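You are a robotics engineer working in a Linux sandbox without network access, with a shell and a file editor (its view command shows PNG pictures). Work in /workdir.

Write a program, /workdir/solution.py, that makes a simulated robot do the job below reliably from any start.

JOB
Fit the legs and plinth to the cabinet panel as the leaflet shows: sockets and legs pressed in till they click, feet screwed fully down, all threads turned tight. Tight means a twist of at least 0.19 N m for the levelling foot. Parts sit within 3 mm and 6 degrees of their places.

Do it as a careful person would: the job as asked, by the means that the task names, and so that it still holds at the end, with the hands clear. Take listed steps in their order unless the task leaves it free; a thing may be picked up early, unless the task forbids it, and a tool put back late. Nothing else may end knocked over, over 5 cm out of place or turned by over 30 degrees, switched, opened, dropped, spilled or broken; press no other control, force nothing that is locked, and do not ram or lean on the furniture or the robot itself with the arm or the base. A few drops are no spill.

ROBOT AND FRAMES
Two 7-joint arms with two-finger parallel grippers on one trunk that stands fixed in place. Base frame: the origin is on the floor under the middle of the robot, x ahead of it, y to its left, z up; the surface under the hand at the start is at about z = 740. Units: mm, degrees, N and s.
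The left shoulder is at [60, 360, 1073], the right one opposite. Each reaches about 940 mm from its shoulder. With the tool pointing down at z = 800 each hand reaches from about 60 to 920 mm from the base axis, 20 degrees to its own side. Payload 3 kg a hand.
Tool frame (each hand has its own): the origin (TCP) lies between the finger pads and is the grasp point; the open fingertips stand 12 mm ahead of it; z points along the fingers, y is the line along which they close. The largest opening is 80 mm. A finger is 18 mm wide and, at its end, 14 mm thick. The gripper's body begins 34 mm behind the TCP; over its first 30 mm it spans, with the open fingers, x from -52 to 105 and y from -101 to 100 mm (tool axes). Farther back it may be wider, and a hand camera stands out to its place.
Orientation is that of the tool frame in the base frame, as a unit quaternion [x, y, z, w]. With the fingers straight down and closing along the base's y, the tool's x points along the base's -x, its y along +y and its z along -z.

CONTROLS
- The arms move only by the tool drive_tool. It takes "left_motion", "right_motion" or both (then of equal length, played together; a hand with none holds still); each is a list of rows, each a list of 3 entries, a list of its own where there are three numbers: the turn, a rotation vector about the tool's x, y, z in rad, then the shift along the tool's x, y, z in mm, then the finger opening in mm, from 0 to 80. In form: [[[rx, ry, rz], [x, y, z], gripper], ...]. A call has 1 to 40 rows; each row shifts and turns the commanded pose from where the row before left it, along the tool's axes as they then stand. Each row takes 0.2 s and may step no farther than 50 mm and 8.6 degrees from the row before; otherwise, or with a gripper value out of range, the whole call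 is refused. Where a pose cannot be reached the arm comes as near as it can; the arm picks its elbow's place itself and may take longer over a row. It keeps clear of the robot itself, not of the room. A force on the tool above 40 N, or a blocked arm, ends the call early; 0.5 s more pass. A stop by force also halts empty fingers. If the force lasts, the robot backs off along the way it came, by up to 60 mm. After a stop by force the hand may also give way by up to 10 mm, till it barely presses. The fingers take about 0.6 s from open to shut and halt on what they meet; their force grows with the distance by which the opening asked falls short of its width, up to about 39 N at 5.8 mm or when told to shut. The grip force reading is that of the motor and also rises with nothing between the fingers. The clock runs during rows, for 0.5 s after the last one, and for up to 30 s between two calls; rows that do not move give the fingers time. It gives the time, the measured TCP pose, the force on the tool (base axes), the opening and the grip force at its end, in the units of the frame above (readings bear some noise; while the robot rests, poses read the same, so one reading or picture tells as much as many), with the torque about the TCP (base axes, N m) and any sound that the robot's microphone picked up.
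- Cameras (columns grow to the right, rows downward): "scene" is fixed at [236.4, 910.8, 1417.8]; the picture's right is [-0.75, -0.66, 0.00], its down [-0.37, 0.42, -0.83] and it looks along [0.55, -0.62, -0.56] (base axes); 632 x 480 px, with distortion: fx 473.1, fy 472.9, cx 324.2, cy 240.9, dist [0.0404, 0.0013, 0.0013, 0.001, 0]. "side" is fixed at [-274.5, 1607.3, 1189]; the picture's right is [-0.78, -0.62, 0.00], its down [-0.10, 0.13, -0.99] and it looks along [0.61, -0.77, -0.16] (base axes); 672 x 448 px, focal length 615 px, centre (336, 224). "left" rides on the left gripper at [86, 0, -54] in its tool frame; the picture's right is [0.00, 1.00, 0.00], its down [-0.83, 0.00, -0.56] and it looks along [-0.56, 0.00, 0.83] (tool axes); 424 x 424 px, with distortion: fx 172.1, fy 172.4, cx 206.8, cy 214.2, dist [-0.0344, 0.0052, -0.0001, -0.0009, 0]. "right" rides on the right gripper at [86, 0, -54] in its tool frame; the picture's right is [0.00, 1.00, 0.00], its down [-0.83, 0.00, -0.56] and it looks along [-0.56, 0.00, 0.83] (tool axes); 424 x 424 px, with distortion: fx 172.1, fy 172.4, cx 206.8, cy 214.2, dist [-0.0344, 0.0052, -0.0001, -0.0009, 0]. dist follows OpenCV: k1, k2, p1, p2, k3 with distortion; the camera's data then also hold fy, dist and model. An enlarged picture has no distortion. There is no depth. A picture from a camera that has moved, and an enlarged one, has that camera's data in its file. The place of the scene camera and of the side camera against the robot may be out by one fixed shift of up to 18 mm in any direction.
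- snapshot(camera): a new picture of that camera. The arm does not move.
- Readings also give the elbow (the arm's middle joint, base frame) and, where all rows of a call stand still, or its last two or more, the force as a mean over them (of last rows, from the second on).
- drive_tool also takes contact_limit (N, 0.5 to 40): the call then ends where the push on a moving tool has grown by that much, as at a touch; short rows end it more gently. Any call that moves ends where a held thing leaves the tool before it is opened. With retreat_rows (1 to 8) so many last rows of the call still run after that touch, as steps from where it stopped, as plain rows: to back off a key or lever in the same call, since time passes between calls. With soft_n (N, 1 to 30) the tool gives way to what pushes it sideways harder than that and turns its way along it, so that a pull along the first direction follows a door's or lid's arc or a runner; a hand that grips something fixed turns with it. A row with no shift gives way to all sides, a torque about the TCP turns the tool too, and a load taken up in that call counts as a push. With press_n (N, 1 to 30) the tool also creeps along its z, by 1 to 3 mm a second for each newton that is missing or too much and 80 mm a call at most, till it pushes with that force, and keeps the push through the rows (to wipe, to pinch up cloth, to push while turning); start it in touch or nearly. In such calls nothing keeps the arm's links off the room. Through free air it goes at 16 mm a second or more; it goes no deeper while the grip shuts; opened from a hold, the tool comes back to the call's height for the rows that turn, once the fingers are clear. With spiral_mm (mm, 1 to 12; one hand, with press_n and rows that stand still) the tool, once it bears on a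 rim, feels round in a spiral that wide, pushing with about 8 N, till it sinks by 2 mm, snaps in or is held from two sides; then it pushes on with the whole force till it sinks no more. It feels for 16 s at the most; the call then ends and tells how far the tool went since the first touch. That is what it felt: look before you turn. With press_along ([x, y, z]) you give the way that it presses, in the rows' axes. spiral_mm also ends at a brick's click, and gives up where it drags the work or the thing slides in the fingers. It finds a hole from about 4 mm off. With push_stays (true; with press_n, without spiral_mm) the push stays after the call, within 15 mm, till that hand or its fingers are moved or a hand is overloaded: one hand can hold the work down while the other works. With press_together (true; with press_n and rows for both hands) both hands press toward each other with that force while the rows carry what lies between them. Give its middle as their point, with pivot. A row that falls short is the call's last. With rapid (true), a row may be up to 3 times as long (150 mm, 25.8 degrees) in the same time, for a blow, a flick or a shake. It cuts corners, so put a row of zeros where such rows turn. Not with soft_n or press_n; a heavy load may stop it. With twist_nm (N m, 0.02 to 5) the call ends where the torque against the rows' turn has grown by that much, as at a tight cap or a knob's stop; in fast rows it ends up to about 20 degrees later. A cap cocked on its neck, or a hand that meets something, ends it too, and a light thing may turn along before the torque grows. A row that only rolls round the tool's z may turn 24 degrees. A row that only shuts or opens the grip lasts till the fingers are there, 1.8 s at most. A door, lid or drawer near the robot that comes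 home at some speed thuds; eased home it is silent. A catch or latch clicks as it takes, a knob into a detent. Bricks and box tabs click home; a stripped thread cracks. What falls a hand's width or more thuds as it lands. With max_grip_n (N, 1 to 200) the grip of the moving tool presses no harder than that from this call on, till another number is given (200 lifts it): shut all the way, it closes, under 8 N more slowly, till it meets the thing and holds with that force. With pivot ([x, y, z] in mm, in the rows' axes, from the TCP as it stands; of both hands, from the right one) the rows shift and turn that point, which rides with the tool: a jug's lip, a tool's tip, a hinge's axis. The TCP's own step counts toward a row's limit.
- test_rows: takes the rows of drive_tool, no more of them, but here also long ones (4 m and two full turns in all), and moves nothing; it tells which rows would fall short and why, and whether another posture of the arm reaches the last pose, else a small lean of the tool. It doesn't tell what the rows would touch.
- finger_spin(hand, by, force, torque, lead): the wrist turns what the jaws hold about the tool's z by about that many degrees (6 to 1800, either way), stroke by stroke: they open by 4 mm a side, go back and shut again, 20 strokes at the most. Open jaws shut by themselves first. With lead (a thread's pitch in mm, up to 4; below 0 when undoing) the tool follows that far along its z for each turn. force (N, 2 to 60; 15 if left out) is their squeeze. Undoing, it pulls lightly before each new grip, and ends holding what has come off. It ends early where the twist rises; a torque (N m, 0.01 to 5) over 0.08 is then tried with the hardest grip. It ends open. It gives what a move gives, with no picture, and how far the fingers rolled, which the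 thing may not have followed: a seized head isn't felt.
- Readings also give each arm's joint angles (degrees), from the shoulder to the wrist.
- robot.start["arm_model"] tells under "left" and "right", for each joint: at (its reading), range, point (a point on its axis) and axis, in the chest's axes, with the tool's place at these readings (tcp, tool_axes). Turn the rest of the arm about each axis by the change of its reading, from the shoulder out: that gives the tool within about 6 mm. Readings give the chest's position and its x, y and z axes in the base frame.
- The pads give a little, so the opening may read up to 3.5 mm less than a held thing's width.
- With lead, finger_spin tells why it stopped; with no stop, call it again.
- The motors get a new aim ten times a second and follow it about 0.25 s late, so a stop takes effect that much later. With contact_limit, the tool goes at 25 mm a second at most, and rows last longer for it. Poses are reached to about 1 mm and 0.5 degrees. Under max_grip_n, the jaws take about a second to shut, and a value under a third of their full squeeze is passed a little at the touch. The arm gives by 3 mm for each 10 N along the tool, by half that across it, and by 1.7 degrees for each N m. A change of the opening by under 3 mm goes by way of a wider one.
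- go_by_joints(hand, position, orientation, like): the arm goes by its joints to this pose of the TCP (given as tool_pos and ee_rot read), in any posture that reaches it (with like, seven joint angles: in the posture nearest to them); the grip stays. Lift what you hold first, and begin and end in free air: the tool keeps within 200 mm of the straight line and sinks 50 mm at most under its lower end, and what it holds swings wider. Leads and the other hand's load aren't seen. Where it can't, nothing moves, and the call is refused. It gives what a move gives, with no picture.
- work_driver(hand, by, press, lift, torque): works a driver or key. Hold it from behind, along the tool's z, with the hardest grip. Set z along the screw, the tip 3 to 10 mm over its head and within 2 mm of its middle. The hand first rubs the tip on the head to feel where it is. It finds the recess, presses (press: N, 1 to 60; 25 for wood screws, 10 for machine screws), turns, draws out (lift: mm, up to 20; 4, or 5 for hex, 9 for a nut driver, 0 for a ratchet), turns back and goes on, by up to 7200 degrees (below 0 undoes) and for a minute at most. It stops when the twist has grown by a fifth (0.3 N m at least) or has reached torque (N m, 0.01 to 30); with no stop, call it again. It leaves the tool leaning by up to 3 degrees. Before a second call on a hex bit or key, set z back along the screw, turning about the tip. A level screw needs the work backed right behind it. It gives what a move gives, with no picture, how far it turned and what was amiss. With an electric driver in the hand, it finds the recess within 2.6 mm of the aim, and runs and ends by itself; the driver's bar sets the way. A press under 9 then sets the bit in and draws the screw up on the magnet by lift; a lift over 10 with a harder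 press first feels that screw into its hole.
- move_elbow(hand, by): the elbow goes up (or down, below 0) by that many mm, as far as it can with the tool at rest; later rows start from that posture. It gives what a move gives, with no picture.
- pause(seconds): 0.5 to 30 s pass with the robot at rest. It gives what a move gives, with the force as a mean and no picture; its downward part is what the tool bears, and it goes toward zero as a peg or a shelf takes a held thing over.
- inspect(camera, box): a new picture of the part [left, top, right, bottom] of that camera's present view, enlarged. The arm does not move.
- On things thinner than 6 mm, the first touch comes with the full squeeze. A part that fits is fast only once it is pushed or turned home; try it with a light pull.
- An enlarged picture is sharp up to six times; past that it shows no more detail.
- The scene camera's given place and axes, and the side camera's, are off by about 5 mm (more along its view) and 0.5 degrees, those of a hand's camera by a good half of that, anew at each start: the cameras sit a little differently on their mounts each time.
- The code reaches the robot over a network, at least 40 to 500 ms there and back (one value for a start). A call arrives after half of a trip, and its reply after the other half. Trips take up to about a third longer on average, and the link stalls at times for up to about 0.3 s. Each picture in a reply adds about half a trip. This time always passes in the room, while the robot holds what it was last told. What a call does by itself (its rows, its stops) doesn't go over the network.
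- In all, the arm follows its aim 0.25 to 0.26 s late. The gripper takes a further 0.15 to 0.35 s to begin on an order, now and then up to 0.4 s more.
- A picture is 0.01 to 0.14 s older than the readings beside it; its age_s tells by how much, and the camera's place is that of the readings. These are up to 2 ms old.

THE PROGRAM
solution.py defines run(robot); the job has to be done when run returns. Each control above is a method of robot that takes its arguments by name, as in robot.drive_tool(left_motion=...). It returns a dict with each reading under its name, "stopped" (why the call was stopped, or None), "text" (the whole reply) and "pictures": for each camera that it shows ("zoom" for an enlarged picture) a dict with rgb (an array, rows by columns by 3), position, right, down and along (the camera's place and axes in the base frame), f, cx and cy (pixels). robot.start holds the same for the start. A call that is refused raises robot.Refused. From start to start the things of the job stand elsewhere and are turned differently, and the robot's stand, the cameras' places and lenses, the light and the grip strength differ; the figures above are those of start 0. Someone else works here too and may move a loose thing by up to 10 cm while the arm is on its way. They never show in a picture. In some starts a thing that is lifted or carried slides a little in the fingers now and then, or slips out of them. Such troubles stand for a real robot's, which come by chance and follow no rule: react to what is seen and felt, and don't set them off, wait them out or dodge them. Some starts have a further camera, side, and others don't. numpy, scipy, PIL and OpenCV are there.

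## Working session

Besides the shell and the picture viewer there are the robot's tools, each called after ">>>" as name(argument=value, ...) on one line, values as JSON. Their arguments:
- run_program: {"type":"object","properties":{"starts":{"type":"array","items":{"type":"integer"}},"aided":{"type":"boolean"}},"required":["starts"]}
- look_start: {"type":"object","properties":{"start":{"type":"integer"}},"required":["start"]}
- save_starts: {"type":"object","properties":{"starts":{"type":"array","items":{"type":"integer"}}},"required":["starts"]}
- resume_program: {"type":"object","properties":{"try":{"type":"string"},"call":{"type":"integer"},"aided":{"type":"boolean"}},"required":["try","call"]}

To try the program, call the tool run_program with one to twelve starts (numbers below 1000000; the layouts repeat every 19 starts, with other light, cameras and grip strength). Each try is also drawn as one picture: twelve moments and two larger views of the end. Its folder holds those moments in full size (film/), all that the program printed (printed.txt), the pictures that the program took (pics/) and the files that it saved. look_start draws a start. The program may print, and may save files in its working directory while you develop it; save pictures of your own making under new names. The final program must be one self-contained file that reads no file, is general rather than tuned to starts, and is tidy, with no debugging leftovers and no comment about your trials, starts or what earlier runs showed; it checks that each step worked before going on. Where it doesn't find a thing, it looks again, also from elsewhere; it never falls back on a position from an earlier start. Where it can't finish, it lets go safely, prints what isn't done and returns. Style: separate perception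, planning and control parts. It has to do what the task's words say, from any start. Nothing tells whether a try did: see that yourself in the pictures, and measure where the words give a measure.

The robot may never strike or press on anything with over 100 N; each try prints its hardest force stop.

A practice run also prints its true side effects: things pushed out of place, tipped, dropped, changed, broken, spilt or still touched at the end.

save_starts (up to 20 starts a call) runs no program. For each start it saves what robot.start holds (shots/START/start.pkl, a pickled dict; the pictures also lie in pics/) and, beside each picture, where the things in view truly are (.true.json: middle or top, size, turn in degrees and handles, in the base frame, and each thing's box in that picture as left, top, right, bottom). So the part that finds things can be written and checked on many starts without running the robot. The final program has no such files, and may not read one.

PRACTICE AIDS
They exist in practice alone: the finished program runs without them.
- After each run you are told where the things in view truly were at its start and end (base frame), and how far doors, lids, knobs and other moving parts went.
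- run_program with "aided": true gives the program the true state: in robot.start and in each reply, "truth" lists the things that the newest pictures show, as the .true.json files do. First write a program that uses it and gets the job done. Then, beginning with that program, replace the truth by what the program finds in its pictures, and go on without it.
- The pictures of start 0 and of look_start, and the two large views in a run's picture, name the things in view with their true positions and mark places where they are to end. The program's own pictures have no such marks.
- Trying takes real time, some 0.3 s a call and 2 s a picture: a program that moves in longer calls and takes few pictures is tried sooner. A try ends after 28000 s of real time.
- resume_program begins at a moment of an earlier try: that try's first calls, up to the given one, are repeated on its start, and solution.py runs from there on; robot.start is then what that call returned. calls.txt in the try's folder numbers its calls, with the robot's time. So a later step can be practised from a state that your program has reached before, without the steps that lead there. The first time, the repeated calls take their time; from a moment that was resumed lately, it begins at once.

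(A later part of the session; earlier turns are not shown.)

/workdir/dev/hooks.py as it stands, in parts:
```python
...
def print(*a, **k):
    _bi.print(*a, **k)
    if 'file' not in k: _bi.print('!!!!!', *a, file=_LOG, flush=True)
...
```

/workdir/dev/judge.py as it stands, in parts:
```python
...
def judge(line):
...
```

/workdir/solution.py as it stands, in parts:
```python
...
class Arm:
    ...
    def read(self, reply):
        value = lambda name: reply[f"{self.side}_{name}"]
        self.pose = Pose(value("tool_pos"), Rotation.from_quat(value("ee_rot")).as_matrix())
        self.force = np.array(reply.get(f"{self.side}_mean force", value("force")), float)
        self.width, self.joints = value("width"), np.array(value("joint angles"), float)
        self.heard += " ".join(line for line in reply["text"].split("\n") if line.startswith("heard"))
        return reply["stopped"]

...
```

>>> run_program(starts=[1010,1011,1012,1013,1014,1015,1016,1017,1018,1019])

```text
start 1010: the program ran to its end; ended at 1645 s after 541 calls; force stops 0; side effects: none; picture: runs/047_start1010/film.png
truly, at the start (base frame, mm): cabinet bottom panel middle [760.0, 213.0, 749.0], turned -96.0 degrees; plinth clip middle [606.0, -37.0, 749.0], turned -70.0 degrees; plinth clip middle [620.0, -128.0, 749.0], turned -82.0 degrees; cabinet plinth middle [732.0, -207.0, 816.0], turned -90.0 degrees; leg socket middle [611.0, 430.0, 767.0], turned -90.0 degrees; leg tube middle [613.0, 530.0, 806.0], turned -90.0 degrees; levelling foot middle [694.0, -13.0, 762.0], turned -105.0 degrees; leg socket middle [695.0, 430.0, 767.0], turned -90.0 degrees; leg tube middle [689.0, 530.0, 806.0], turned -90.0 degrees; levelling foot middle [714.0, -95.0,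 762.0], turned -85.0 degrees; leg socket middle [779.0, 430.0, 767.0], turned -90.0 degrees; leg tube middle [765.0, 530.0, 806.0], turned -90.0 degrees; levelling foot middle [779.0, -7.0, 762.0], turned -112.0 degrees; leg socket middle [863.0, 430.0, 767.0], turned -90.0 degrees; leg tube middle [841.0, 530.0, 806.0], turned -90.0 degrees; levelling foot middle [866.0, -140.0, 762.0], turned -73.0 degrees
truly, at the end (base frame, mm): cabinet bottom panel middle [698.0, 206.0, 749.0], turned -177.0 degrees; plinth clip middle [807.0, 142.0, 797.0], turned -86.0 degrees; plinth clip middle [598.0, 131.0, 797.0], turned -87.0 degrees; cabinet plinth middle [705.0, 104.0, 828.0], turned -87.0 degrees; leg socket middle [589.0, 280.0, 768.0], turned 3.0 degrees; leg tube middle [807.0, 150.0, 830.0], turned -87.0 degrees; levelling foot middle [807.0, 150.0, 886.0], turned -65.0 degrees; leg socket middle [799.0, 291.0, 768.0], turned -177.0 degrees; leg tube middle [800.0, 291.0, 830.0], turned -87.0 degrees; levelling foot middle [800.0, 291.0, 885.0], turned -31.0 degrees; leg socket middle [807.0, 149.0, 768.0], turned -177.0 degrees; leg tube middle [597.0, 138.0, 830.0], turned -88.0 degrees; levelling foot middle [598.0, 138.0, 885.0], turned -74.0 degrees; leg socket middle [597.0, 138.0, 768.0], turned -177.0 degrees; leg tube middle [589.0, 280.0, 830.0], turned -87.0 degrees; levelling foot middle [589.0, 280.0, 885.0], turned -31.0 degrees
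moving the panel: the foot is not where it was expected
All parts are fitted.

start 1011: the program ran to its end; ended at 1437 s after 484 calls; force stops 0; side effects: none; picture: runs/047_start1011/film.png
truly, at the start (base frame, mm): cabinet bottom panel middle [738.0, 176.0, 749.0], turned -89.0 degrees; plinth clip middle [577.0, -4.0, 749.0], turned -87.0 degrees; plinth clip middle [610.0, -89.0, 749.0], turned -74.0 degrees; cabinet plinth middle [732.0, -207.0, 816.0], turned -90.0 degrees; leg socket middle [611.0, 430.0, 767.0], turned -90.0 degrees; leg tube middle [613.0, 530.0, 806.0], turned -90.0 degrees; levelling foot middle [685.0, -23.0, 762.0], turned -92.0 degrees; leg socket middle [695.0, 430.0, 767.0], turned -90.0 degrees; leg tube middle [689.0, 530.0, 806.0], turned -90.0 degrees; levelling foot middle [688.0, -98.0, 762.0], turned -79.0 degrees; leg socket middle [779.0, 430.0, 767.0], turned -90.0 degrees; leg tube middle [765.0, 530.0, 806.0], turned -90.0 degrees; levelling foot middle [770.0, -30.0, 762.0], turned -86.0 degrees; leg socket middle [863.0, 430.0, 767.0], turned -90.0 degrees; leg tube middle [841.0, 530.0, 806.0], turned -90.0 degrees; levelling foot middle [835.0, -146.0, 762.0], turned -70.0 degrees
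truly, at the end (base frame, mm): cabinet bottom panel middle [691.0, 196.0, 749.0], turned 180.0 degrees; plinth clip middle [795.0, 126.0, 797.0], turned -90.0 degrees; plinth clip middle [585.0, 128.0, 797.0], turned -91.0 degrees; cabinet plinth middle [690.0, 95.0, 828.0], turned -91.0 degrees; leg socket middle [586.0, 277.0, 768.0], turned 0.0 degrees; leg tube middle [795.0, 133.0, 830.0], turned -90.0 degrees; levelling foot middle [795.0, 133.0, 885.0], turned -40.0 degrees; leg socket middle [796.0, 275.0, 768.0], turned 180.0 degrees; leg tube middle [796.0, 276.0, 830.0], turned -91.0 degrees; levelling foot middle [797.0, 276.0, 885.0], turned -30.0 degrees; leg socket middle [795.0, 133.0, 768.0], turned 180.0 degrees; leg tube middle [586.0, 135.0, 830.0], turned -91.0 degrees; levelling foot middle [586.0, 135.0, 885.0], turned -51.0 degrees; leg socket middle [585.0, 135.0, 768.0], turned 180.0 degrees; leg tube middle [586.0, 277.0, 830.0], turned -91.0 degrees; levelling foot middle [586.0, 277.0, 885.0], turned 13.0 degrees
All parts are fitted.

start 1012: the program ran to its end; ended at 1436 s after 498 calls; force stops 0; side effects: none; picture: runs/047_start1012/film.png
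truly, at the start (base frame, mm): cabinet bottom panel middle [800.0, 189.0, 749.0], turned -96.0 degrees; plinth clip middle [585.0, -5.0, 749.0], turned -107.0 degrees; plinth clip middle [595.0, -138.0, 749.0], turned -62.0 degrees; cabinet plinth middle [732.0, -207.0, 816.0], turned -90.0 degrees; leg socket middle [611.0, 430.0, 767.0], turned -90.0 degrees; leg tube middle [613.0, 530.0, 806.0], turned -90.0 degrees; levelling foot middle [603.0, 105.0, 762.0], turned -70.0 degrees; leg socket middle [695.0, 430.0, 767.0], turned -90.0 degrees; leg tube middle [689.0, 530.0, 806.0], turned -90.0 degrees; levelling foot middle [720.0, -124.0, 762.0], turned -94.0 degrees; leg socket middle [779.0, 430.0, 767.0], turned -90.0 degrees; leg tube middle [765.0, 530.0, 806.0], turned -90.0 degrees; levelling foot middle [716.0, -26.0, 762.0], turned -95.0 degrees; leg socket middle [863.0, 430.0, 767.0], turned -90.0 degrees; leg tube middle [841.0, 530.0, 806.0], turned -90.0 degrees; levelling foot middle [904.0, -130.0, 762.0], turned -56.0 degrees
truly, at the end (base frame, mm): cabinet bottom panel middle [689.0, 194.0, 749.0], turned 177.0 degrees; plinth clip middle [792.0, 119.0, 797.0], turned -92.0 degrees; plinth clip middle [582.0, 128.0, 797.0], turned -92.0 degrees; cabinet plinth middle [686.0, 91.0, 828.0], turned -92.0 degrees; leg socket middle [588.0, 278.0, 768.0], turned -3.0 degrees; leg tube middle [792.0, 127.0, 830.0], turned -93.0 degrees; levelling foot middle [792.0, 127.0, 885.0], turned -100.0 degrees; leg socket middle [798.0, 269.0, 768.0], turned 177.0 degrees; leg tube middle [798.0, 269.0, 830.0], turned -93.0 degrees; levelling foot middle [582.0, 136.0, 885.0], turned -61.0 degrees; leg socket middle [792.0, 127.0, 768.0], turned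 177.0 degrees; leg tube middle [582.0, 136.0, 830.0], turned -93.0 degrees; levelling foot middle [799.0, 269.0, 885.0], turned -62.0 degrees; leg socket middle [582.0, 136.0, 768.0], turned 177.0 degrees; leg tube middle [588.0, 278.0, 830.0], turned -93.0 degrees; levelling foot middle [588.0, 278.0, 885.0], turned -52.0 degrees
All parts are fitted.

start 1013: the program ran to its end; ended at 1550 s after 524 calls; force stops 1, the hardest at 40 N; side effects: none; picture: runs/047_start1013/film.png
truly, at the start (base frame, mm): cabinet bottom panel middle [805.0, 175.0, 749.0], turned -89.0 degrees; plinth clip middle [600.0, 77.0, 749.0], turned -128.0 degrees; plinth clip middle [598.0, -38.0, 749.0], turned -100.0 degrees; cabinet plinth middle [732.0, -207.0, 816.0], turned -90.0 degrees; leg socket middle [611.0, 430.0, 767.0], turned -90.0 degrees; leg tube middle [613.0, 530.0, 806.0], turned -90.0 degrees; levelling foot middle [697.0, -29.0, 762.0], turned -107.0 degrees; leg socket middle [695.0, 430.0, 767.0], turned -90.0 degrees; leg tube middle [689.0, 530.0, 806.0], turned -90.0 degrees; levelling foot middle [710.0, -126.0, 762.0], turned -91.0 degrees; leg socket middle [779.0, 430.0, 767.0], turned -90.0 degrees; leg tube middle [765.0, 530.0, 806.0], turned -90.0 degrees; levelling foot middle [780.0, -34.0, 762.0], turned -101.0 degrees; leg socket middle [863.0, 430.0, 767.0], turned -90.0 degrees; leg tube middle [841.0, 530.0, 806.0], turned -90.0 degrees; levelling foot middle [891.0, -44.0, 762.0], turned -71.0 degrees
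truly, at the end (base frame, mm): cabinet bottom panel middle [689.0, 195.0, 749.0], turned 179.0 degrees; plinth clip middle [793.0, 124.0, 797.0], turned -89.0 degrees; plinth clip middle [584.0, 127.0, 797.0], turned -89.0 degrees; cabinet plinth middle [688.0, 93.0, 828.0], turned -91.0 degrees; leg socket middle [585.0, 277.0, 768.0], turned -1.0 degrees; leg tube middle [793.0, 131.0, 830.0], turned -91.0 degrees; levelling foot middle [793.0, 131.0, 885.0], turned -73.0 degrees; leg socket middle [795.0, 273.0, 768.0], turned 179.0 degrees; leg tube middle [795.0, 273.0, 830.0], turned -90.0 degrees; levelling foot middle [796.0, 273.0, 885.0], turned -60.0 degrees; leg socket middle [793.0, 131.0, 768.0], turned 179.0 degrees; leg tube middle [583.0, 135.0, 830.0], turned -91.0 degrees; levelling foot middle [584.0, 135.0, 885.0], turned -65.0 degrees; leg socket middle [583.0, 135.0, 768.0], turned 179.0 degrees; leg tube middle [585.0, 277.0, 830.0], turned -92.0 degrees; levelling foot middle [585.0, 277.0, 885.0], turned -51.0 degrees
All parts are fitted.

start 1014: the program ran to its end; ended at 1486 s after 507 calls; force stops 0; side effects: none; picture: runs/047_start1014/film.png
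truly, at the start (base frame, mm): cabinet bottom panel middle [788.0, 216.0, 749.0], turned -100.0 degrees; plinth clip middle [619.0, -12.0, 749.0], turned -119.0 degrees; plinth clip middle [602.0, -142.0, 749.0], turned -104.0 degrees; cabinet plinth middle [732.0, -207.0, 816.0], turned -90.0 degrees; leg socket middle [611.0, 430.0, 767.0], turned -90.0 degrees; leg tube middle [613.0, 530.0, 806.0], turned -90.0 degrees; levelling foot middle [695.0, -40.0, 762.0], turned -90.0 degrees; leg socket middle [695.0, 430.0, 767.0], turned -90.0 degrees; leg tube middle [689.0, 530.0, 806.0], turned -90.0 degrees; levelling foot middle [680.0, -131.0, 762.0], turned -97.0 degrees; leg socket middle [779.0, 430.0, 767.0], turned -90.0 degrees; leg tube middle [765.0, 530.0, 806.0], turned -90.0 degrees; levelling foot middle [827.0, -29.0, 762.0], turned -85.0 degrees; leg socket middle [863.0, 430.0, 767.0], turned -90.0 degrees; leg tube middle [841.0, 530.0, 806.0], turned -90.0 degrees; levelling foot middle [841.0, -113.0, 762.0], turned -86.0 degrees
truly, at the end (base frame, mm): cabinet bottom panel middle [692.0, 198.0, 749.0], turned -179.0 degrees; plinth clip middle [799.0, 130.0, 797.0], turned -89.0 degrees; plinth clip middle [589.0, 128.0, 797.0], turned -89.0 degrees; cabinet plinth middle [694.0, 97.0, 828.0], turned -89.0 degrees; leg socket middle [587.0, 277.0, 768.0], turned 1.0 degrees; leg tube middle [798.0, 137.0, 830.0], turned -90.0 degrees; levelling foot middle [797.0, 279.0, 885.0], turned -52.0 degrees; leg socket middle [797.0, 279.0, 768.0], turned -179.0 degrees; leg tube middle [797.0, 279.0, 830.0], turned -90.0 degrees; levelling foot middle [799.0, 137.0, 885.0], turned -123.0 degrees; leg socket middle [798.0, 137.0, 768.0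], turned -179.0 degrees; leg tube middle [589.0, 135.0, 830.0], turned -91.0 degrees; levelling foot middle [589.0, 135.0, 885.0], turned -47.0 degrees; leg socket middle [588.0, 135.0, 768.0], turned -179.0 degrees; leg tube middle [587.0, 277.0, 830.0], turned -89.0 degrees; levelling foot middle [587.0, 277.0, 885.0], turned -48.0 degrees
All parts are fitted.

start 1015: the program ran to its end; ended at 1357 s after 474 calls; force stops 0; side effects: none; picture: runs/047_start1015/film.png
truly, at the start (base frame, mm): cabinet bottom panel middle [810.0, 202.0, 749.0], turned -82.0 degrees; plinth clip middle [589.0, -8.0, 749.0], turned -90.0 degrees; plinth clip middle [575.0, -117.0, 749.0], turned -88.0 degrees; cabinet plinth middle [732.0, -207.0, 816.0], turned -90.0 degrees; leg socket middle [611.0, 430.0, 767.0], turned -90.0 degrees; leg tube middle [613.0, 530.0, 806.0], turned -90.0 degrees; levelling foot middle [611.0, 74.0, 762.0], turned -111.0 degrees; leg socket middle [695.0, 430.0, 767.0], turned -90.0 degrees; leg tube middle [689.0, 530.0, 806.0], turned -90.0 degrees; levelling foot middle [681.0, -134.0, 762.0], turned -103.0 degrees; leg socket middle [779.0, 430.0, 767.0], turned -90.0 degrees; leg tube middle [765.0, 530.0, 806.0], turned -90.0 degrees; levelling foot middle [800.0, -23.0, 762.0], turned -75.0 degrees; leg socket middle [863.0, 430.0, 767.0], turned -90.0 degrees; leg tube middle [841.0, 530.0, 806.0], turned -90.0 degrees; levelling foot middle [693.0, -38.0, 762.0], turned -87.0 degrees
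truly, at the end (base frame, mm): cabinet bottom panel middle [692.0, 199.0, 749.0], turned -180.0 degrees; plinth clip middle [798.0, 130.0, 797.0], turned -90.0 degrees; plinth clip middle [588.0, 129.0, 797.0], turned -90.0 degrees; cabinet plinth middle [693.0, 97.0, 828.0], turned -90.0 degrees; leg socket middle [586.0, 278.0, 768.0], turned 0.0 degrees; leg tube middle [797.0, 138.0, 830.0], turned -89.0 degrees; levelling foot middle [797.0, 138.0, 885.0], turned -138.0 degrees; leg socket middle [796.0, 280.0, 768.0], turned -180.0 degrees; leg tube middle [796.0, 280.0, 830.0], turned -90.0 degrees; levelling foot middle [588.0, 136.0, 885.0], turned -48.0 degrees; leg socket middle [797.0, 138.0, 768.0], turned -180.0 degrees; leg tube middle [587.0, 136.0, 830.0], turned -91.0 degrees; levelling foot middle [586.0, 278.0, 885.0], turned -37.0 degrees; leg socket middle [587.0, 136.0, 768.0], turned -180.0 degrees; leg tube middle [586.0, 278.0, 830.0], turned -90.0 degrees; levelling foot middle [796.0, 280.0, 885.0], turned -37.0 degrees
All parts are fitted.

start 1016: the program ran to its end; ended at 1409 s after 484 calls; force stops 0; side effects: none; picture: runs/047_start1016/film.png
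truly, at the start (base frame, mm): cabinet bottom panel middle [717.0, 208.0, 749.0], turned -101.0 degrees; plinth clip middle [634.0, -14.0, 749.0], turned -93.0 degrees; plinth clip middle [616.0, -117.0, 749.0], turned -91.0 degrees; cabinet plinth middle [732.0, -207.0, 816.0], turned -90.0 degrees; leg socket middle [611.0, 430.0, 767.0], turned -90.0 degrees; leg tube middle [613.0, 530.0, 806.0], turned -90.0 degrees; levelling foot middle [718.0, -20.0, 762.0], turned -92.0 degrees; leg socket middle [695.0, 430.0, 767.0], turned -90.0 degrees; leg tube middle [689.0, 530.0, 806.0], turned -90.0 degrees; levelling foot middle [696.0, -131.0, 762.0], turned -105.0 degrees; leg socket middle [779.0, 430.0, 767.0], turned -90.0 degrees; leg tube middle [765.0, 530.0, 806.0], turned -90.0 degrees; levelling foot middle [792.0, -14.0, 762.0], turned -84.0 degrees; leg socket middle [863.0, 430.0, 767.0], turned -90.0 degrees; leg tube middle [841.0, 530.0, 806.0], turned -90.0 degrees; levelling foot middle [887.0, -17.0, 762.0], turned -94.0 degrees
truly, at the end (base frame, mm): cabinet bottom panel middle [695.0, 194.0, 749.0], turned 179.0 degrees; plinth clip middle [798.0, 122.0, 797.0], turned -91.0 degrees; plinth clip middle [588.0, 127.0, 797.0], turned -92.0 degrees; cabinet plinth middle [692.0, 92.0, 828.0], turned -91.0 degrees; leg socket middle [588.0, 135.0, 768.0], turned -1.0 degrees; leg tube middle [798.0, 129.0, 830.0], turned -91.0 degrees; levelling foot middle [798.0, 129.0, 885.0], turned -58.0 degrees; leg socket middle [802.0, 271.0, 768.0], turned 179.0 degrees; leg tube middle [802.0, 271.0, 830.0], turned -91.0 degrees; levelling foot middle [802.0, 271.0, 885.0], turned -68.0 degrees; leg socket middle [592.0, 276.0, 768.0], turned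 179.0 degrees; leg tube middle [588.0, 135.0, 830.0], turned -93.0 degrees; levelling foot middle [588.0, 135.0, 885.0], turned -48.0 degrees; leg socket middle [798.0, 129.0, 767.0], turned 179.0 degrees; leg tube middle [592.0, 276.0, 830.0], turned -92.0 degrees; levelling foot middle [592.0, 276.0, 885.0], turned -104.0 degrees
All parts are fitted.

start 1017: the program ran to its end; ended at 1454 s after 513 calls; force stops 0; side effects: none; picture: runs/047_start1017/film.png
truly, at the start (base frame, mm): cabinet bottom panel middle [778.0, 227.0, 749.0], turned -85.0 degrees; plinth clip middle [592.0, -29.0, 749.0], turned -65.0 degrees; plinth clip middle [623.0, -126.0, 749.0], turned -97.0 degrees; cabinet plinth middle [732.0, -207.0, 816.0], turned -90.0 degrees; leg socket middle [611.0, 430.0, 767.0], turned -90.0 degrees; leg tube middle [613.0, 530.0, 806.0], turned -90.0 degrees; levelling foot middle [707.0, 19.0, 762.0], turned -78.0 degrees; leg socket middle [695.0, 430.0, 767.0], turned -90.0 degrees; leg tube middle [689.0, 530.0, 806.0], turned -90.0 degrees; levelling foot middle [720.0, -139.0, 762.0], turned -95.0 degrees; leg socket middle [779.0, 430.0, 767.0], turned -90.0 degrees; leg tube middle [765.0, 530.0, 806.0], turned -90.0 degrees; levelling foot middle [868.0, -50.0, 762.0], turned -76.0 degrees; leg socket middle [863.0, 430.0, 767.0], turned -90.0 degrees; leg tube middle [841.0, 530.0, 806.0], turned -90.0 degrees; levelling foot middle [742.0, -61.0, 762.0], turned -93.0 degrees
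truly, at the end (base frame, mm): cabinet bottom panel middle [691.0, 194.0, 749.0], turned -180.0 degrees; plinth clip middle [796.0, 125.0, 797.0], turned -90.0 degrees; plinth clip middle [586.0, 125.0, 797.0], turned -90.0 degrees; cabinet plinth middle [691.0, 93.0, 828.0], turned -90.0 degrees; leg socket middle [796.0, 132.0, 768.0], turned 0.0 degrees; leg tube middle [796.0, 132.0, 830.0], turned -90.0 degrees; levelling foot middle [796.0, 132.0, 885.0], turned -100.0 degrees; leg socket middle [796.0, 274.0, 768.0], turned -180.0 degrees; leg tube middle [796.0, 274.0, 830.0], turned -90.0 degrees; levelling foot middle [587.0, 132.0, 885.0], turned -27.0 degrees; leg socket middle [586.0, 274.0, 768.0], turned -180.0 degrees; leg tube middle [586.0, 132.0, 830.0], turned -90.0 degrees; levelling foot middle [587.0, 274.0, 885.0], turned -39.0 degrees; leg socket middle [586.0, 132.0, 768.0], turned -180.0 degrees; leg tube middle [586.0, 274.0, 830.0], turned -89.0 degrees; levelling foot middle [796.0, 274.0, 885.0], turned -59.0 degrees
All parts are fitted.

start 1018: the program ran to its end; ended at 1546 s after 545 calls; force stops 0; side effects: none; picture: runs/047_start1018/film.png
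truly, at the start (base frame, mm): cabinet bottom panel middle [759.0, 192.0, 749.0], turned -76.0 degrees; plinth clip middle [614.0, -32.0, 749.0], turned -105.0 degrees; plinth clip middle [611.0, -141.0, 749.0], turned -91.0 degrees; cabinet plinth middle [732.0, -207.0, 816.0], turned -90.0 degrees; leg socket middle [611.0, 430.0, 767.0], turned -90.0 degrees; leg tube middle [613.0, 530.0, 806.0], turned -90.0 degrees; levelling foot middle [701.0, -37.0, 762.0], turned -83.0 degrees; leg socket middle [695.0, 430.0, 767.0], turned -90.0 degrees; leg tube middle [689.0, 530.0, 806.0], turned -90.0 degrees; levelling foot middle [686.0, -133.0, 762.0], turned -73.0 degrees; leg socket middle [779.0, 430.0, 767.0], turned -90.0 degrees; leg tube middle [765.0, 530.0, 806.0], turned -90.0 degrees; levelling foot middle [793.0, -32.0, 762.0], turned -93.0 degrees; leg socket middle [863.0, 430.0, 767.0], turned -90.0 degrees; leg tube middle [841.0, 530.0, 806.0], turned -90.0 degrees; levelling foot middle [878.0, -143.0, 762.0], turned -88.0 degrees
truly, at the end (base frame, mm): cabinet bottom panel middle [697.0, 206.0, 749.0], turned -176.0 degrees; plinth clip middle [807.0, 144.0, 797.0], turned -86.0 degrees; plinth clip middle [598.0, 130.0, 797.0], turned -86.0 degrees; cabinet plinth middle [705.0, 105.0, 828.0], turned -86.0 degrees; leg socket middle [587.0, 279.0, 768.0], turned 4.0 degrees; leg tube middle [806.0, 151.0, 830.0], turned -86.0 degrees; levelling foot middle [797.0, 293.0, 885.0], turned -46.0 degrees; leg socket middle [797.0, 293.0, 767.0], turned -176.0 degrees; leg tube middle [797.0, 293.0, 830.0], turned -86.0 degrees; levelling foot middle [806.0, 151.0, 885.0], turned -93.0 degrees; leg socket middle [806.0, 151.0, 768.0],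 turned -176.0 degrees; leg tube middle [597.0, 137.0, 830.0], turned -88.0 degrees; levelling foot middle [597.0, 137.0, 885.0], turned -52.0 degrees; leg socket middle [597.0, 137.0, 768.0], turned -176.0 degrees; leg tube middle [587.0, 279.0, 830.0], turned -86.0 degrees; levelling foot middle [587.0, 279.0, 885.0], turned -45.0 degrees
All parts are fitted.

start 1019: the program ran to its end; ended at 1601 s after 531 calls; force stops 0; side effects: none; picture: runs/047_start1019/film.png
truly, at the start (base frame, mm): cabinet bottom panel middle [795.0, 231.0, 749.0], turned -90.0 degrees; plinth clip middle [604.0, 92.0, 749.0], turned -90.0 degrees; plinth clip middle [606.0, -17.0, 749.0], turned -93.0 degrees; cabinet plinth middle [732.0, -207.0, 816.0], turned -90.0 degrees; leg socket middle [611.0, 430.0, 767.0], turned -90.0 degrees; leg tube middle [613.0, 530.0, 806.0], turned -90.0 degrees; levelling foot middle [705.0, -19.0, 762.0], turned -91.0 degrees; leg socket middle [695.0, 430.0, 767.0], turned -90.0 degrees; leg tube middle [689.0, 530.0, 806.0], turned -90.0 degrees; levelling foot middle [713.0, -123.0, 762.0], turned -111.0 degrees; leg socket middle [779.0, 430.0, 767.0], turned -90.0 degrees; leg tube middle [765.0, 530.0, 806.0], turned -90.0 degrees; levelling foot middle [842.0, 23.0, 762.0], turned -93.0 degrees; leg socket middle [863.0, 430.0, 767.0], turned -90.0 degrees; leg tube middle [841.0, 530.0, 806.0], turned -90.0 degrees; levelling foot middle [873.0, -63.0, 762.0], turned -86.0 degrees
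truly, at the end (base frame, mm): cabinet bottom panel middle [690.0, 192.0, 749.0], turned 178.0 degrees; plinth clip middle [792.0, 119.0, 797.0], turned -92.0 degrees; plinth clip middle [583.0, 127.0, 797.0], turned -92.0 degrees; cabinet plinth middle [687.0, 91.0, 828.0], turned -92.0 degrees; leg socket middle [589.0, 277.0, 768.0], turned -2.0 degrees; leg tube middle [793.0, 126.0, 830.0], turned -92.0 degrees; levelling foot middle [793.0, 126.0, 885.0], turned -55.0 degrees; leg socket middle [799.0, 268.0, 768.0], turned 178.0 degrees; leg tube middle [799.0, 268.0, 830.0], turned -92.0 degrees; levelling foot middle [583.0, 135.0, 885.0], turned -76.0 degrees; leg socket middle [793.0, 126.0, 768.0], turned 178.0 degrees; leg tube middle [583.0, 135.0, 830.0], turned -92.0 degrees; levelling foot middle [799.0, 268.0, 885.0], turned -131.0 degrees; leg socket middle [583.0, 135.0, 768.0], turned 178.0 degrees; leg tube middle [589.0, 277.0, 830.0], turned -91.0 degrees; levelling foot middle [589.0, 277.0, 885.0], turned -49.0 degrees
moving the panel: the foot is not where it was expected
All parts are fitted.
```

```bash
cd /workdir && cmp solution.py dev/final_v3.py && cmp solution.py runs/047_start1010/solution.py && cat > /tmp/ends.txt <<'E'
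1010 P698,206,749,-177 C807,142,797,-86 C598,131,797,-87 B705,104,828,-87 S589,280,768,3 L807,150,830,-87 F807,150,886,0 S799,291,768,-177 L800,291,830,-87 F800,291,885,0 S807,149,768,-177 L597,138,830,-88 F598,138,885,0 S597,138,768,-177 L589,280,830,-87 F589,280,885,0
1011 P691,196,749,180 C795,126,797,-90 C585,128,797,-91 B690,95,828,-91 S586,277,768,0 L795,133,830,-90 F795,133,885,0 S796,275,768,180 L796,276,830,-91 F797,276,885,0 S795,133,768,180 L586,135,830,-91 F586,135,885,0 S585,135,768,180 L586,277,830,-91 F586,277,885,0
1012 P689,194,749,177 C792,119,797,-92 C582,128,797,-92 B686,91,828,-92 S588,278,768,-3 L792,127,830,-93 F792,127,885,0 S798,269,768,177 L798,269,830,-93 F582,136,885,0 S792,127,768,177 L582,136,830,-93 F799,269,885,0 S582,136,768,177 L588,278,830,-93 F588,278,885,0
1013 P689,195,749,179 C793,124,797,-89 C584,127,797,-89 B688,93,828,-91 S585,277,768,-1 L793,131,830,-91 F793,131,885,0 S795,273,768,179 L795,273,830,-90 F796,273,885,0 S793,131,768,179 L583,135,830,-91 F584,135,885,0 S583,135,768,179 L585,277,830,-92 F585,277,885,0
1014 P692,198,749,-179 C799,130,797,-89 C589,128,797,-89 B694,97,828,-89 S587,277,768,1 L798,137,830,-90 F797,279,885,0 S797,279,768,-179 L797,279,830,-90 F799,137,885,0 S798,137,768,-179 L589,135,830,-91 F589,135,885,0 S588,135,768,-179 L587,277,830,-89 F587,277,885,0
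1015 P692,199,749,-180 C798,130,797,-90 C588,129,797,-90 B693,97,828,-90 S586,278,768,0 L797,138,830,-89 F797,138,885,0 S796,280,768,-180 L796,280,830,-90 F588,136,885,0 S797,138,768,-180 L587,136,830,-91 F586,278,885,0 S587,136,768,-180 L586,278,830,-90 F796,280,885,0
1016 P695,194,749,179 C798,122,797,-91 C588,127,797,-92 B692,92,828,-91 S588,135,768,-1 L798,129,830,-91 F798,129,885,0 S802,271,768,179 L802,271,830,-91 F802,271,885,0 S592,276,768,179 L588,135,830,-93 F588,135,885,0 S798,129,767,179 L592,276,830,-92 F592,276,885,0
1017 P691,194,749,-180 C796,125,797,-90 C586,125,797,-90 B691,93,828,-90 S796,132,768,0 L796,132,830,-90 F796,132,885,0 S796,274,768,-180 L796,274,830,-90 F587,132,885,0 S586,274,768,-180 L586,132,830,-90 F587,274,885,0 S586,132,768,-180 L586,274,830,-89 F796,274,885,0
1018 P697,206,749,-176 C807,144,797,-86 C598,130,797,-86 B705,105,828,-86 S587,279,768,4 L806,151,830,-86 F797,293,885,0 S797,293,767,-176 L797,293,830,-86 F806,151,885,0 S806,151,768,-176 L597,137,830,-88 F597,137,885,0 S597,137,768,-176 L587,279,830,-86 F587,279,885,0
1019 P690,192,749,178 C792,119,797,-92 C583,127,797,-92 B687,91,828,-92 S589,277,768,-2 L793,126,830,-92 F793,126,885,0 S799,268,768,178 L799,268,830,-92 F583,135,885,0 S793,126,768,178 L583,135,830,-92 F799,268,885,0 S583,135,768,178 L589,277,830,-91 F589,277,885,0
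E
python - <<'E'
import sys; sys.path.insert(0,'/workdir/dev')
from judge import judge
N=dict(P='cabinet bottom panel',C='plinth clip',B='cabinet plinth',S='leg socket',L='leg tube',F='levelling foot')
for l in open('/tmp/ends.txt'):
    s,*it=l.split()
    line='; '.join(f"{N[i[0]]} middle [{','.join(i[1:].split(',')[:3])}], turned {i.split(',')[3]} degrees" for i in it)
    print(s,judge(line))
E
grep -c finger_spin runs/047_*/calls.txt | tr '\n' ' '
```

```text
1010 socket 4x 0.6mm 0deg | tube 4x 1.0mm 1deg | clip 2x 1.2mm 1deg | foot 4x 1.3mm 0deg | plinth 1x 1.2mm 0deg
1011 socket 4x 0.4mm 0deg | tube 4x 1.0mm 0deg | clip 2x 1.1mm 0deg | foot 4x 1.3mm 0deg | plinth 1x 1.1mm 0deg
1012 socket 4x 0.4mm 1deg | tube 4x 0.3mm 1deg | clip 2x 0.6mm 0deg | foot 4x 1.3mm 0deg | plinth 1x 1.1mm 0deg
1013 socket 4x 0.5mm 0deg | tube 4x 0.3mm 1deg | clip 2x 1.3mm 2deg | foot 4x 1.3mm 0deg | plinth 1x 0.9mm 0deg
1014 socket 4x 0.4mm 0deg | tube 4x 1.0mm 2deg | clip 2x 1.4mm 0deg | foot 4x 1.1mm 0deg | plinth 1x 1.2mm 0deg
1015 socket 4x 0.4mm 0deg | tube 4x 0.2mm 2deg | clip 2x 1.2mm 0deg | foot 4x 0.9mm 0deg | plinth 1x 0.4mm 0deg
1016 socket 4x 0.7mm 1deg | tube 4x 0.6mm 1deg | clip 2x 1.0mm 1deg | foot 4x 0.8mm 0deg | plinth 1x 0.2mm 1deg
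1017 socket 4x 0.3mm 0deg | tube 4x 0.0mm 1deg | clip 2x 1.0mm 0deg | foot 4x 1.1mm 0deg | plinth 1x 1.0mm 0deg
1018 socket 4x 0.8mm 0deg | tube 4x 0.4mm 2deg | clip 2x 1.2mm 0deg | foot 4x 0.7mm 0deg | plinth 1x 1.2mm 0deg
1019 socket 4x 0.4mm 0deg | tube 4x 0.3mm 1deg | clip 2x 1.1mm 0deg | foot 4x 0.6mm 0deg | plinth 1x 1.0mm 0deg
runs/047_start1010/calls.txt:4 runs/047_start1011/calls.txt:4 runs/047_start1012/calls.txt:4 runs/047_start1013/calls.txt:4 runs/047_start1014/calls.txt:4 runs/047_start1015/calls.txt:4 runs/047_start1016/calls.txt:4 runs/047_start1017/calls.txt:4 runs/047_start1018/calls.txt:4 runs/047_start1019/calls.txt:4 
```

View /workdir/runs/047_start1019/film.png

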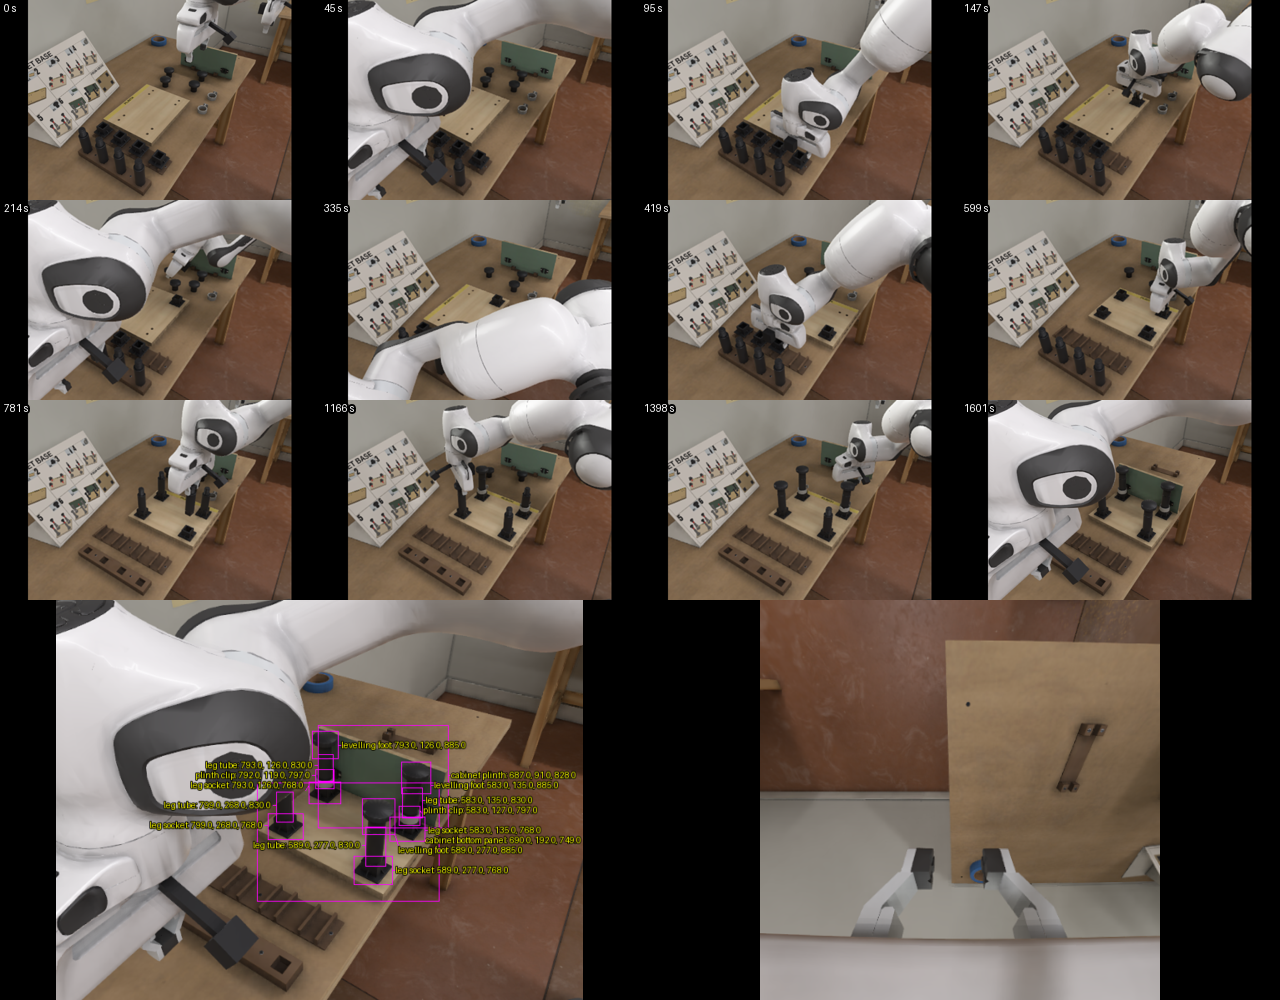

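```bash
cd /workdir && md5sum solution.py dev/final_v3.py && wc -l solution.py && python -c "import ast;ast.parse(open('solution.py').read());print('parses')" && echo '--- file use / leftovers:' && grep -nE "open\(|imread|imwrite|pickle|np\.load|np\.save|truth|TODO|debug|start [0-9]|trial" solution.py; echo '--- imports:'; grep -nE "^(import|from) " solution.py; ls -d runs/04[5-9]* runs/05* 2>/dev/null
```

```text
0b71aa886a87e0055227c1e5d5f2809a  solution.py
0b71aa886a87e0055227c1e5d5f2809a  dev/final_v3.py
2281 solution.py
parses
--- file use / leftovers:
--- imports:
5:import functools
6:import itertools
7:from dataclasses import dataclass
9:import cv2
10:import numpy as np
11:from scipy import optimize, special
12:from scipy.spatial.transform import Rotation
runs/045_start161
runs/046_start161
runs/046_start164
runs/047_start1010
runs/047_start1011
runs/047_start1012
runs/047_start1013
runs/047_start1014
runs/047_start1015
runs/047_start1016
runs/047_start1017
runs/047_start1018
runs/047_start1019
```

```bash
cd /workdir && for d in runs/047_*; do echo "=== $d"; ls $d | tr '\n' ' '; echo; cat $d/printed.txt | cut -c1-200 | tail -30; done
```

```text
=== runs/047_start1010
calls.txt film film.png pics printed.txt solution.py 
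moving the panel: the foot is not where it was expected
All parts are fitted.
=== runs/047_start1011
calls.txt film film.png pics printed.txt solution.py 
All parts are fitted.
=== runs/047_start1012
calls.txt film film.png pics printed.txt solution.py 
All parts are fitted.
=== runs/047_start1013
calls.txt film film.png pics printed.txt solution.py 
All parts are fitted.
=== runs/047_start1014
calls.txt film film.png pics printed.txt solution.py 
All parts are fitted.
=== runs/047_start1015
calls.txt film film.png pics printed.txt solution.py 
All parts are fitted.
=== runs/047_start1016
calls.txt film film.png pics printed.txt solution.py 
All parts are fitted.
=== runs/047_start1017
calls.txt film film.png pics printed.txt solution.py 
All parts are fitted.
=== runs/047_start1018
calls.txt film film.png pics printed.txt solution.py 
All parts are fitted.
=== runs/047_start1019
calls.txt film film.png pics printed.txt solution.py 
moving the panel: the foot is not where it was expected
All parts are fitted.
```

```bash
cd /workdir && md5sum solution.py runs/047_*/solution.py | awk '{print $1}' | sort | uniq -c
```

```text
     11 0b71aa886a87e0055227c1e5d5f2809a
```

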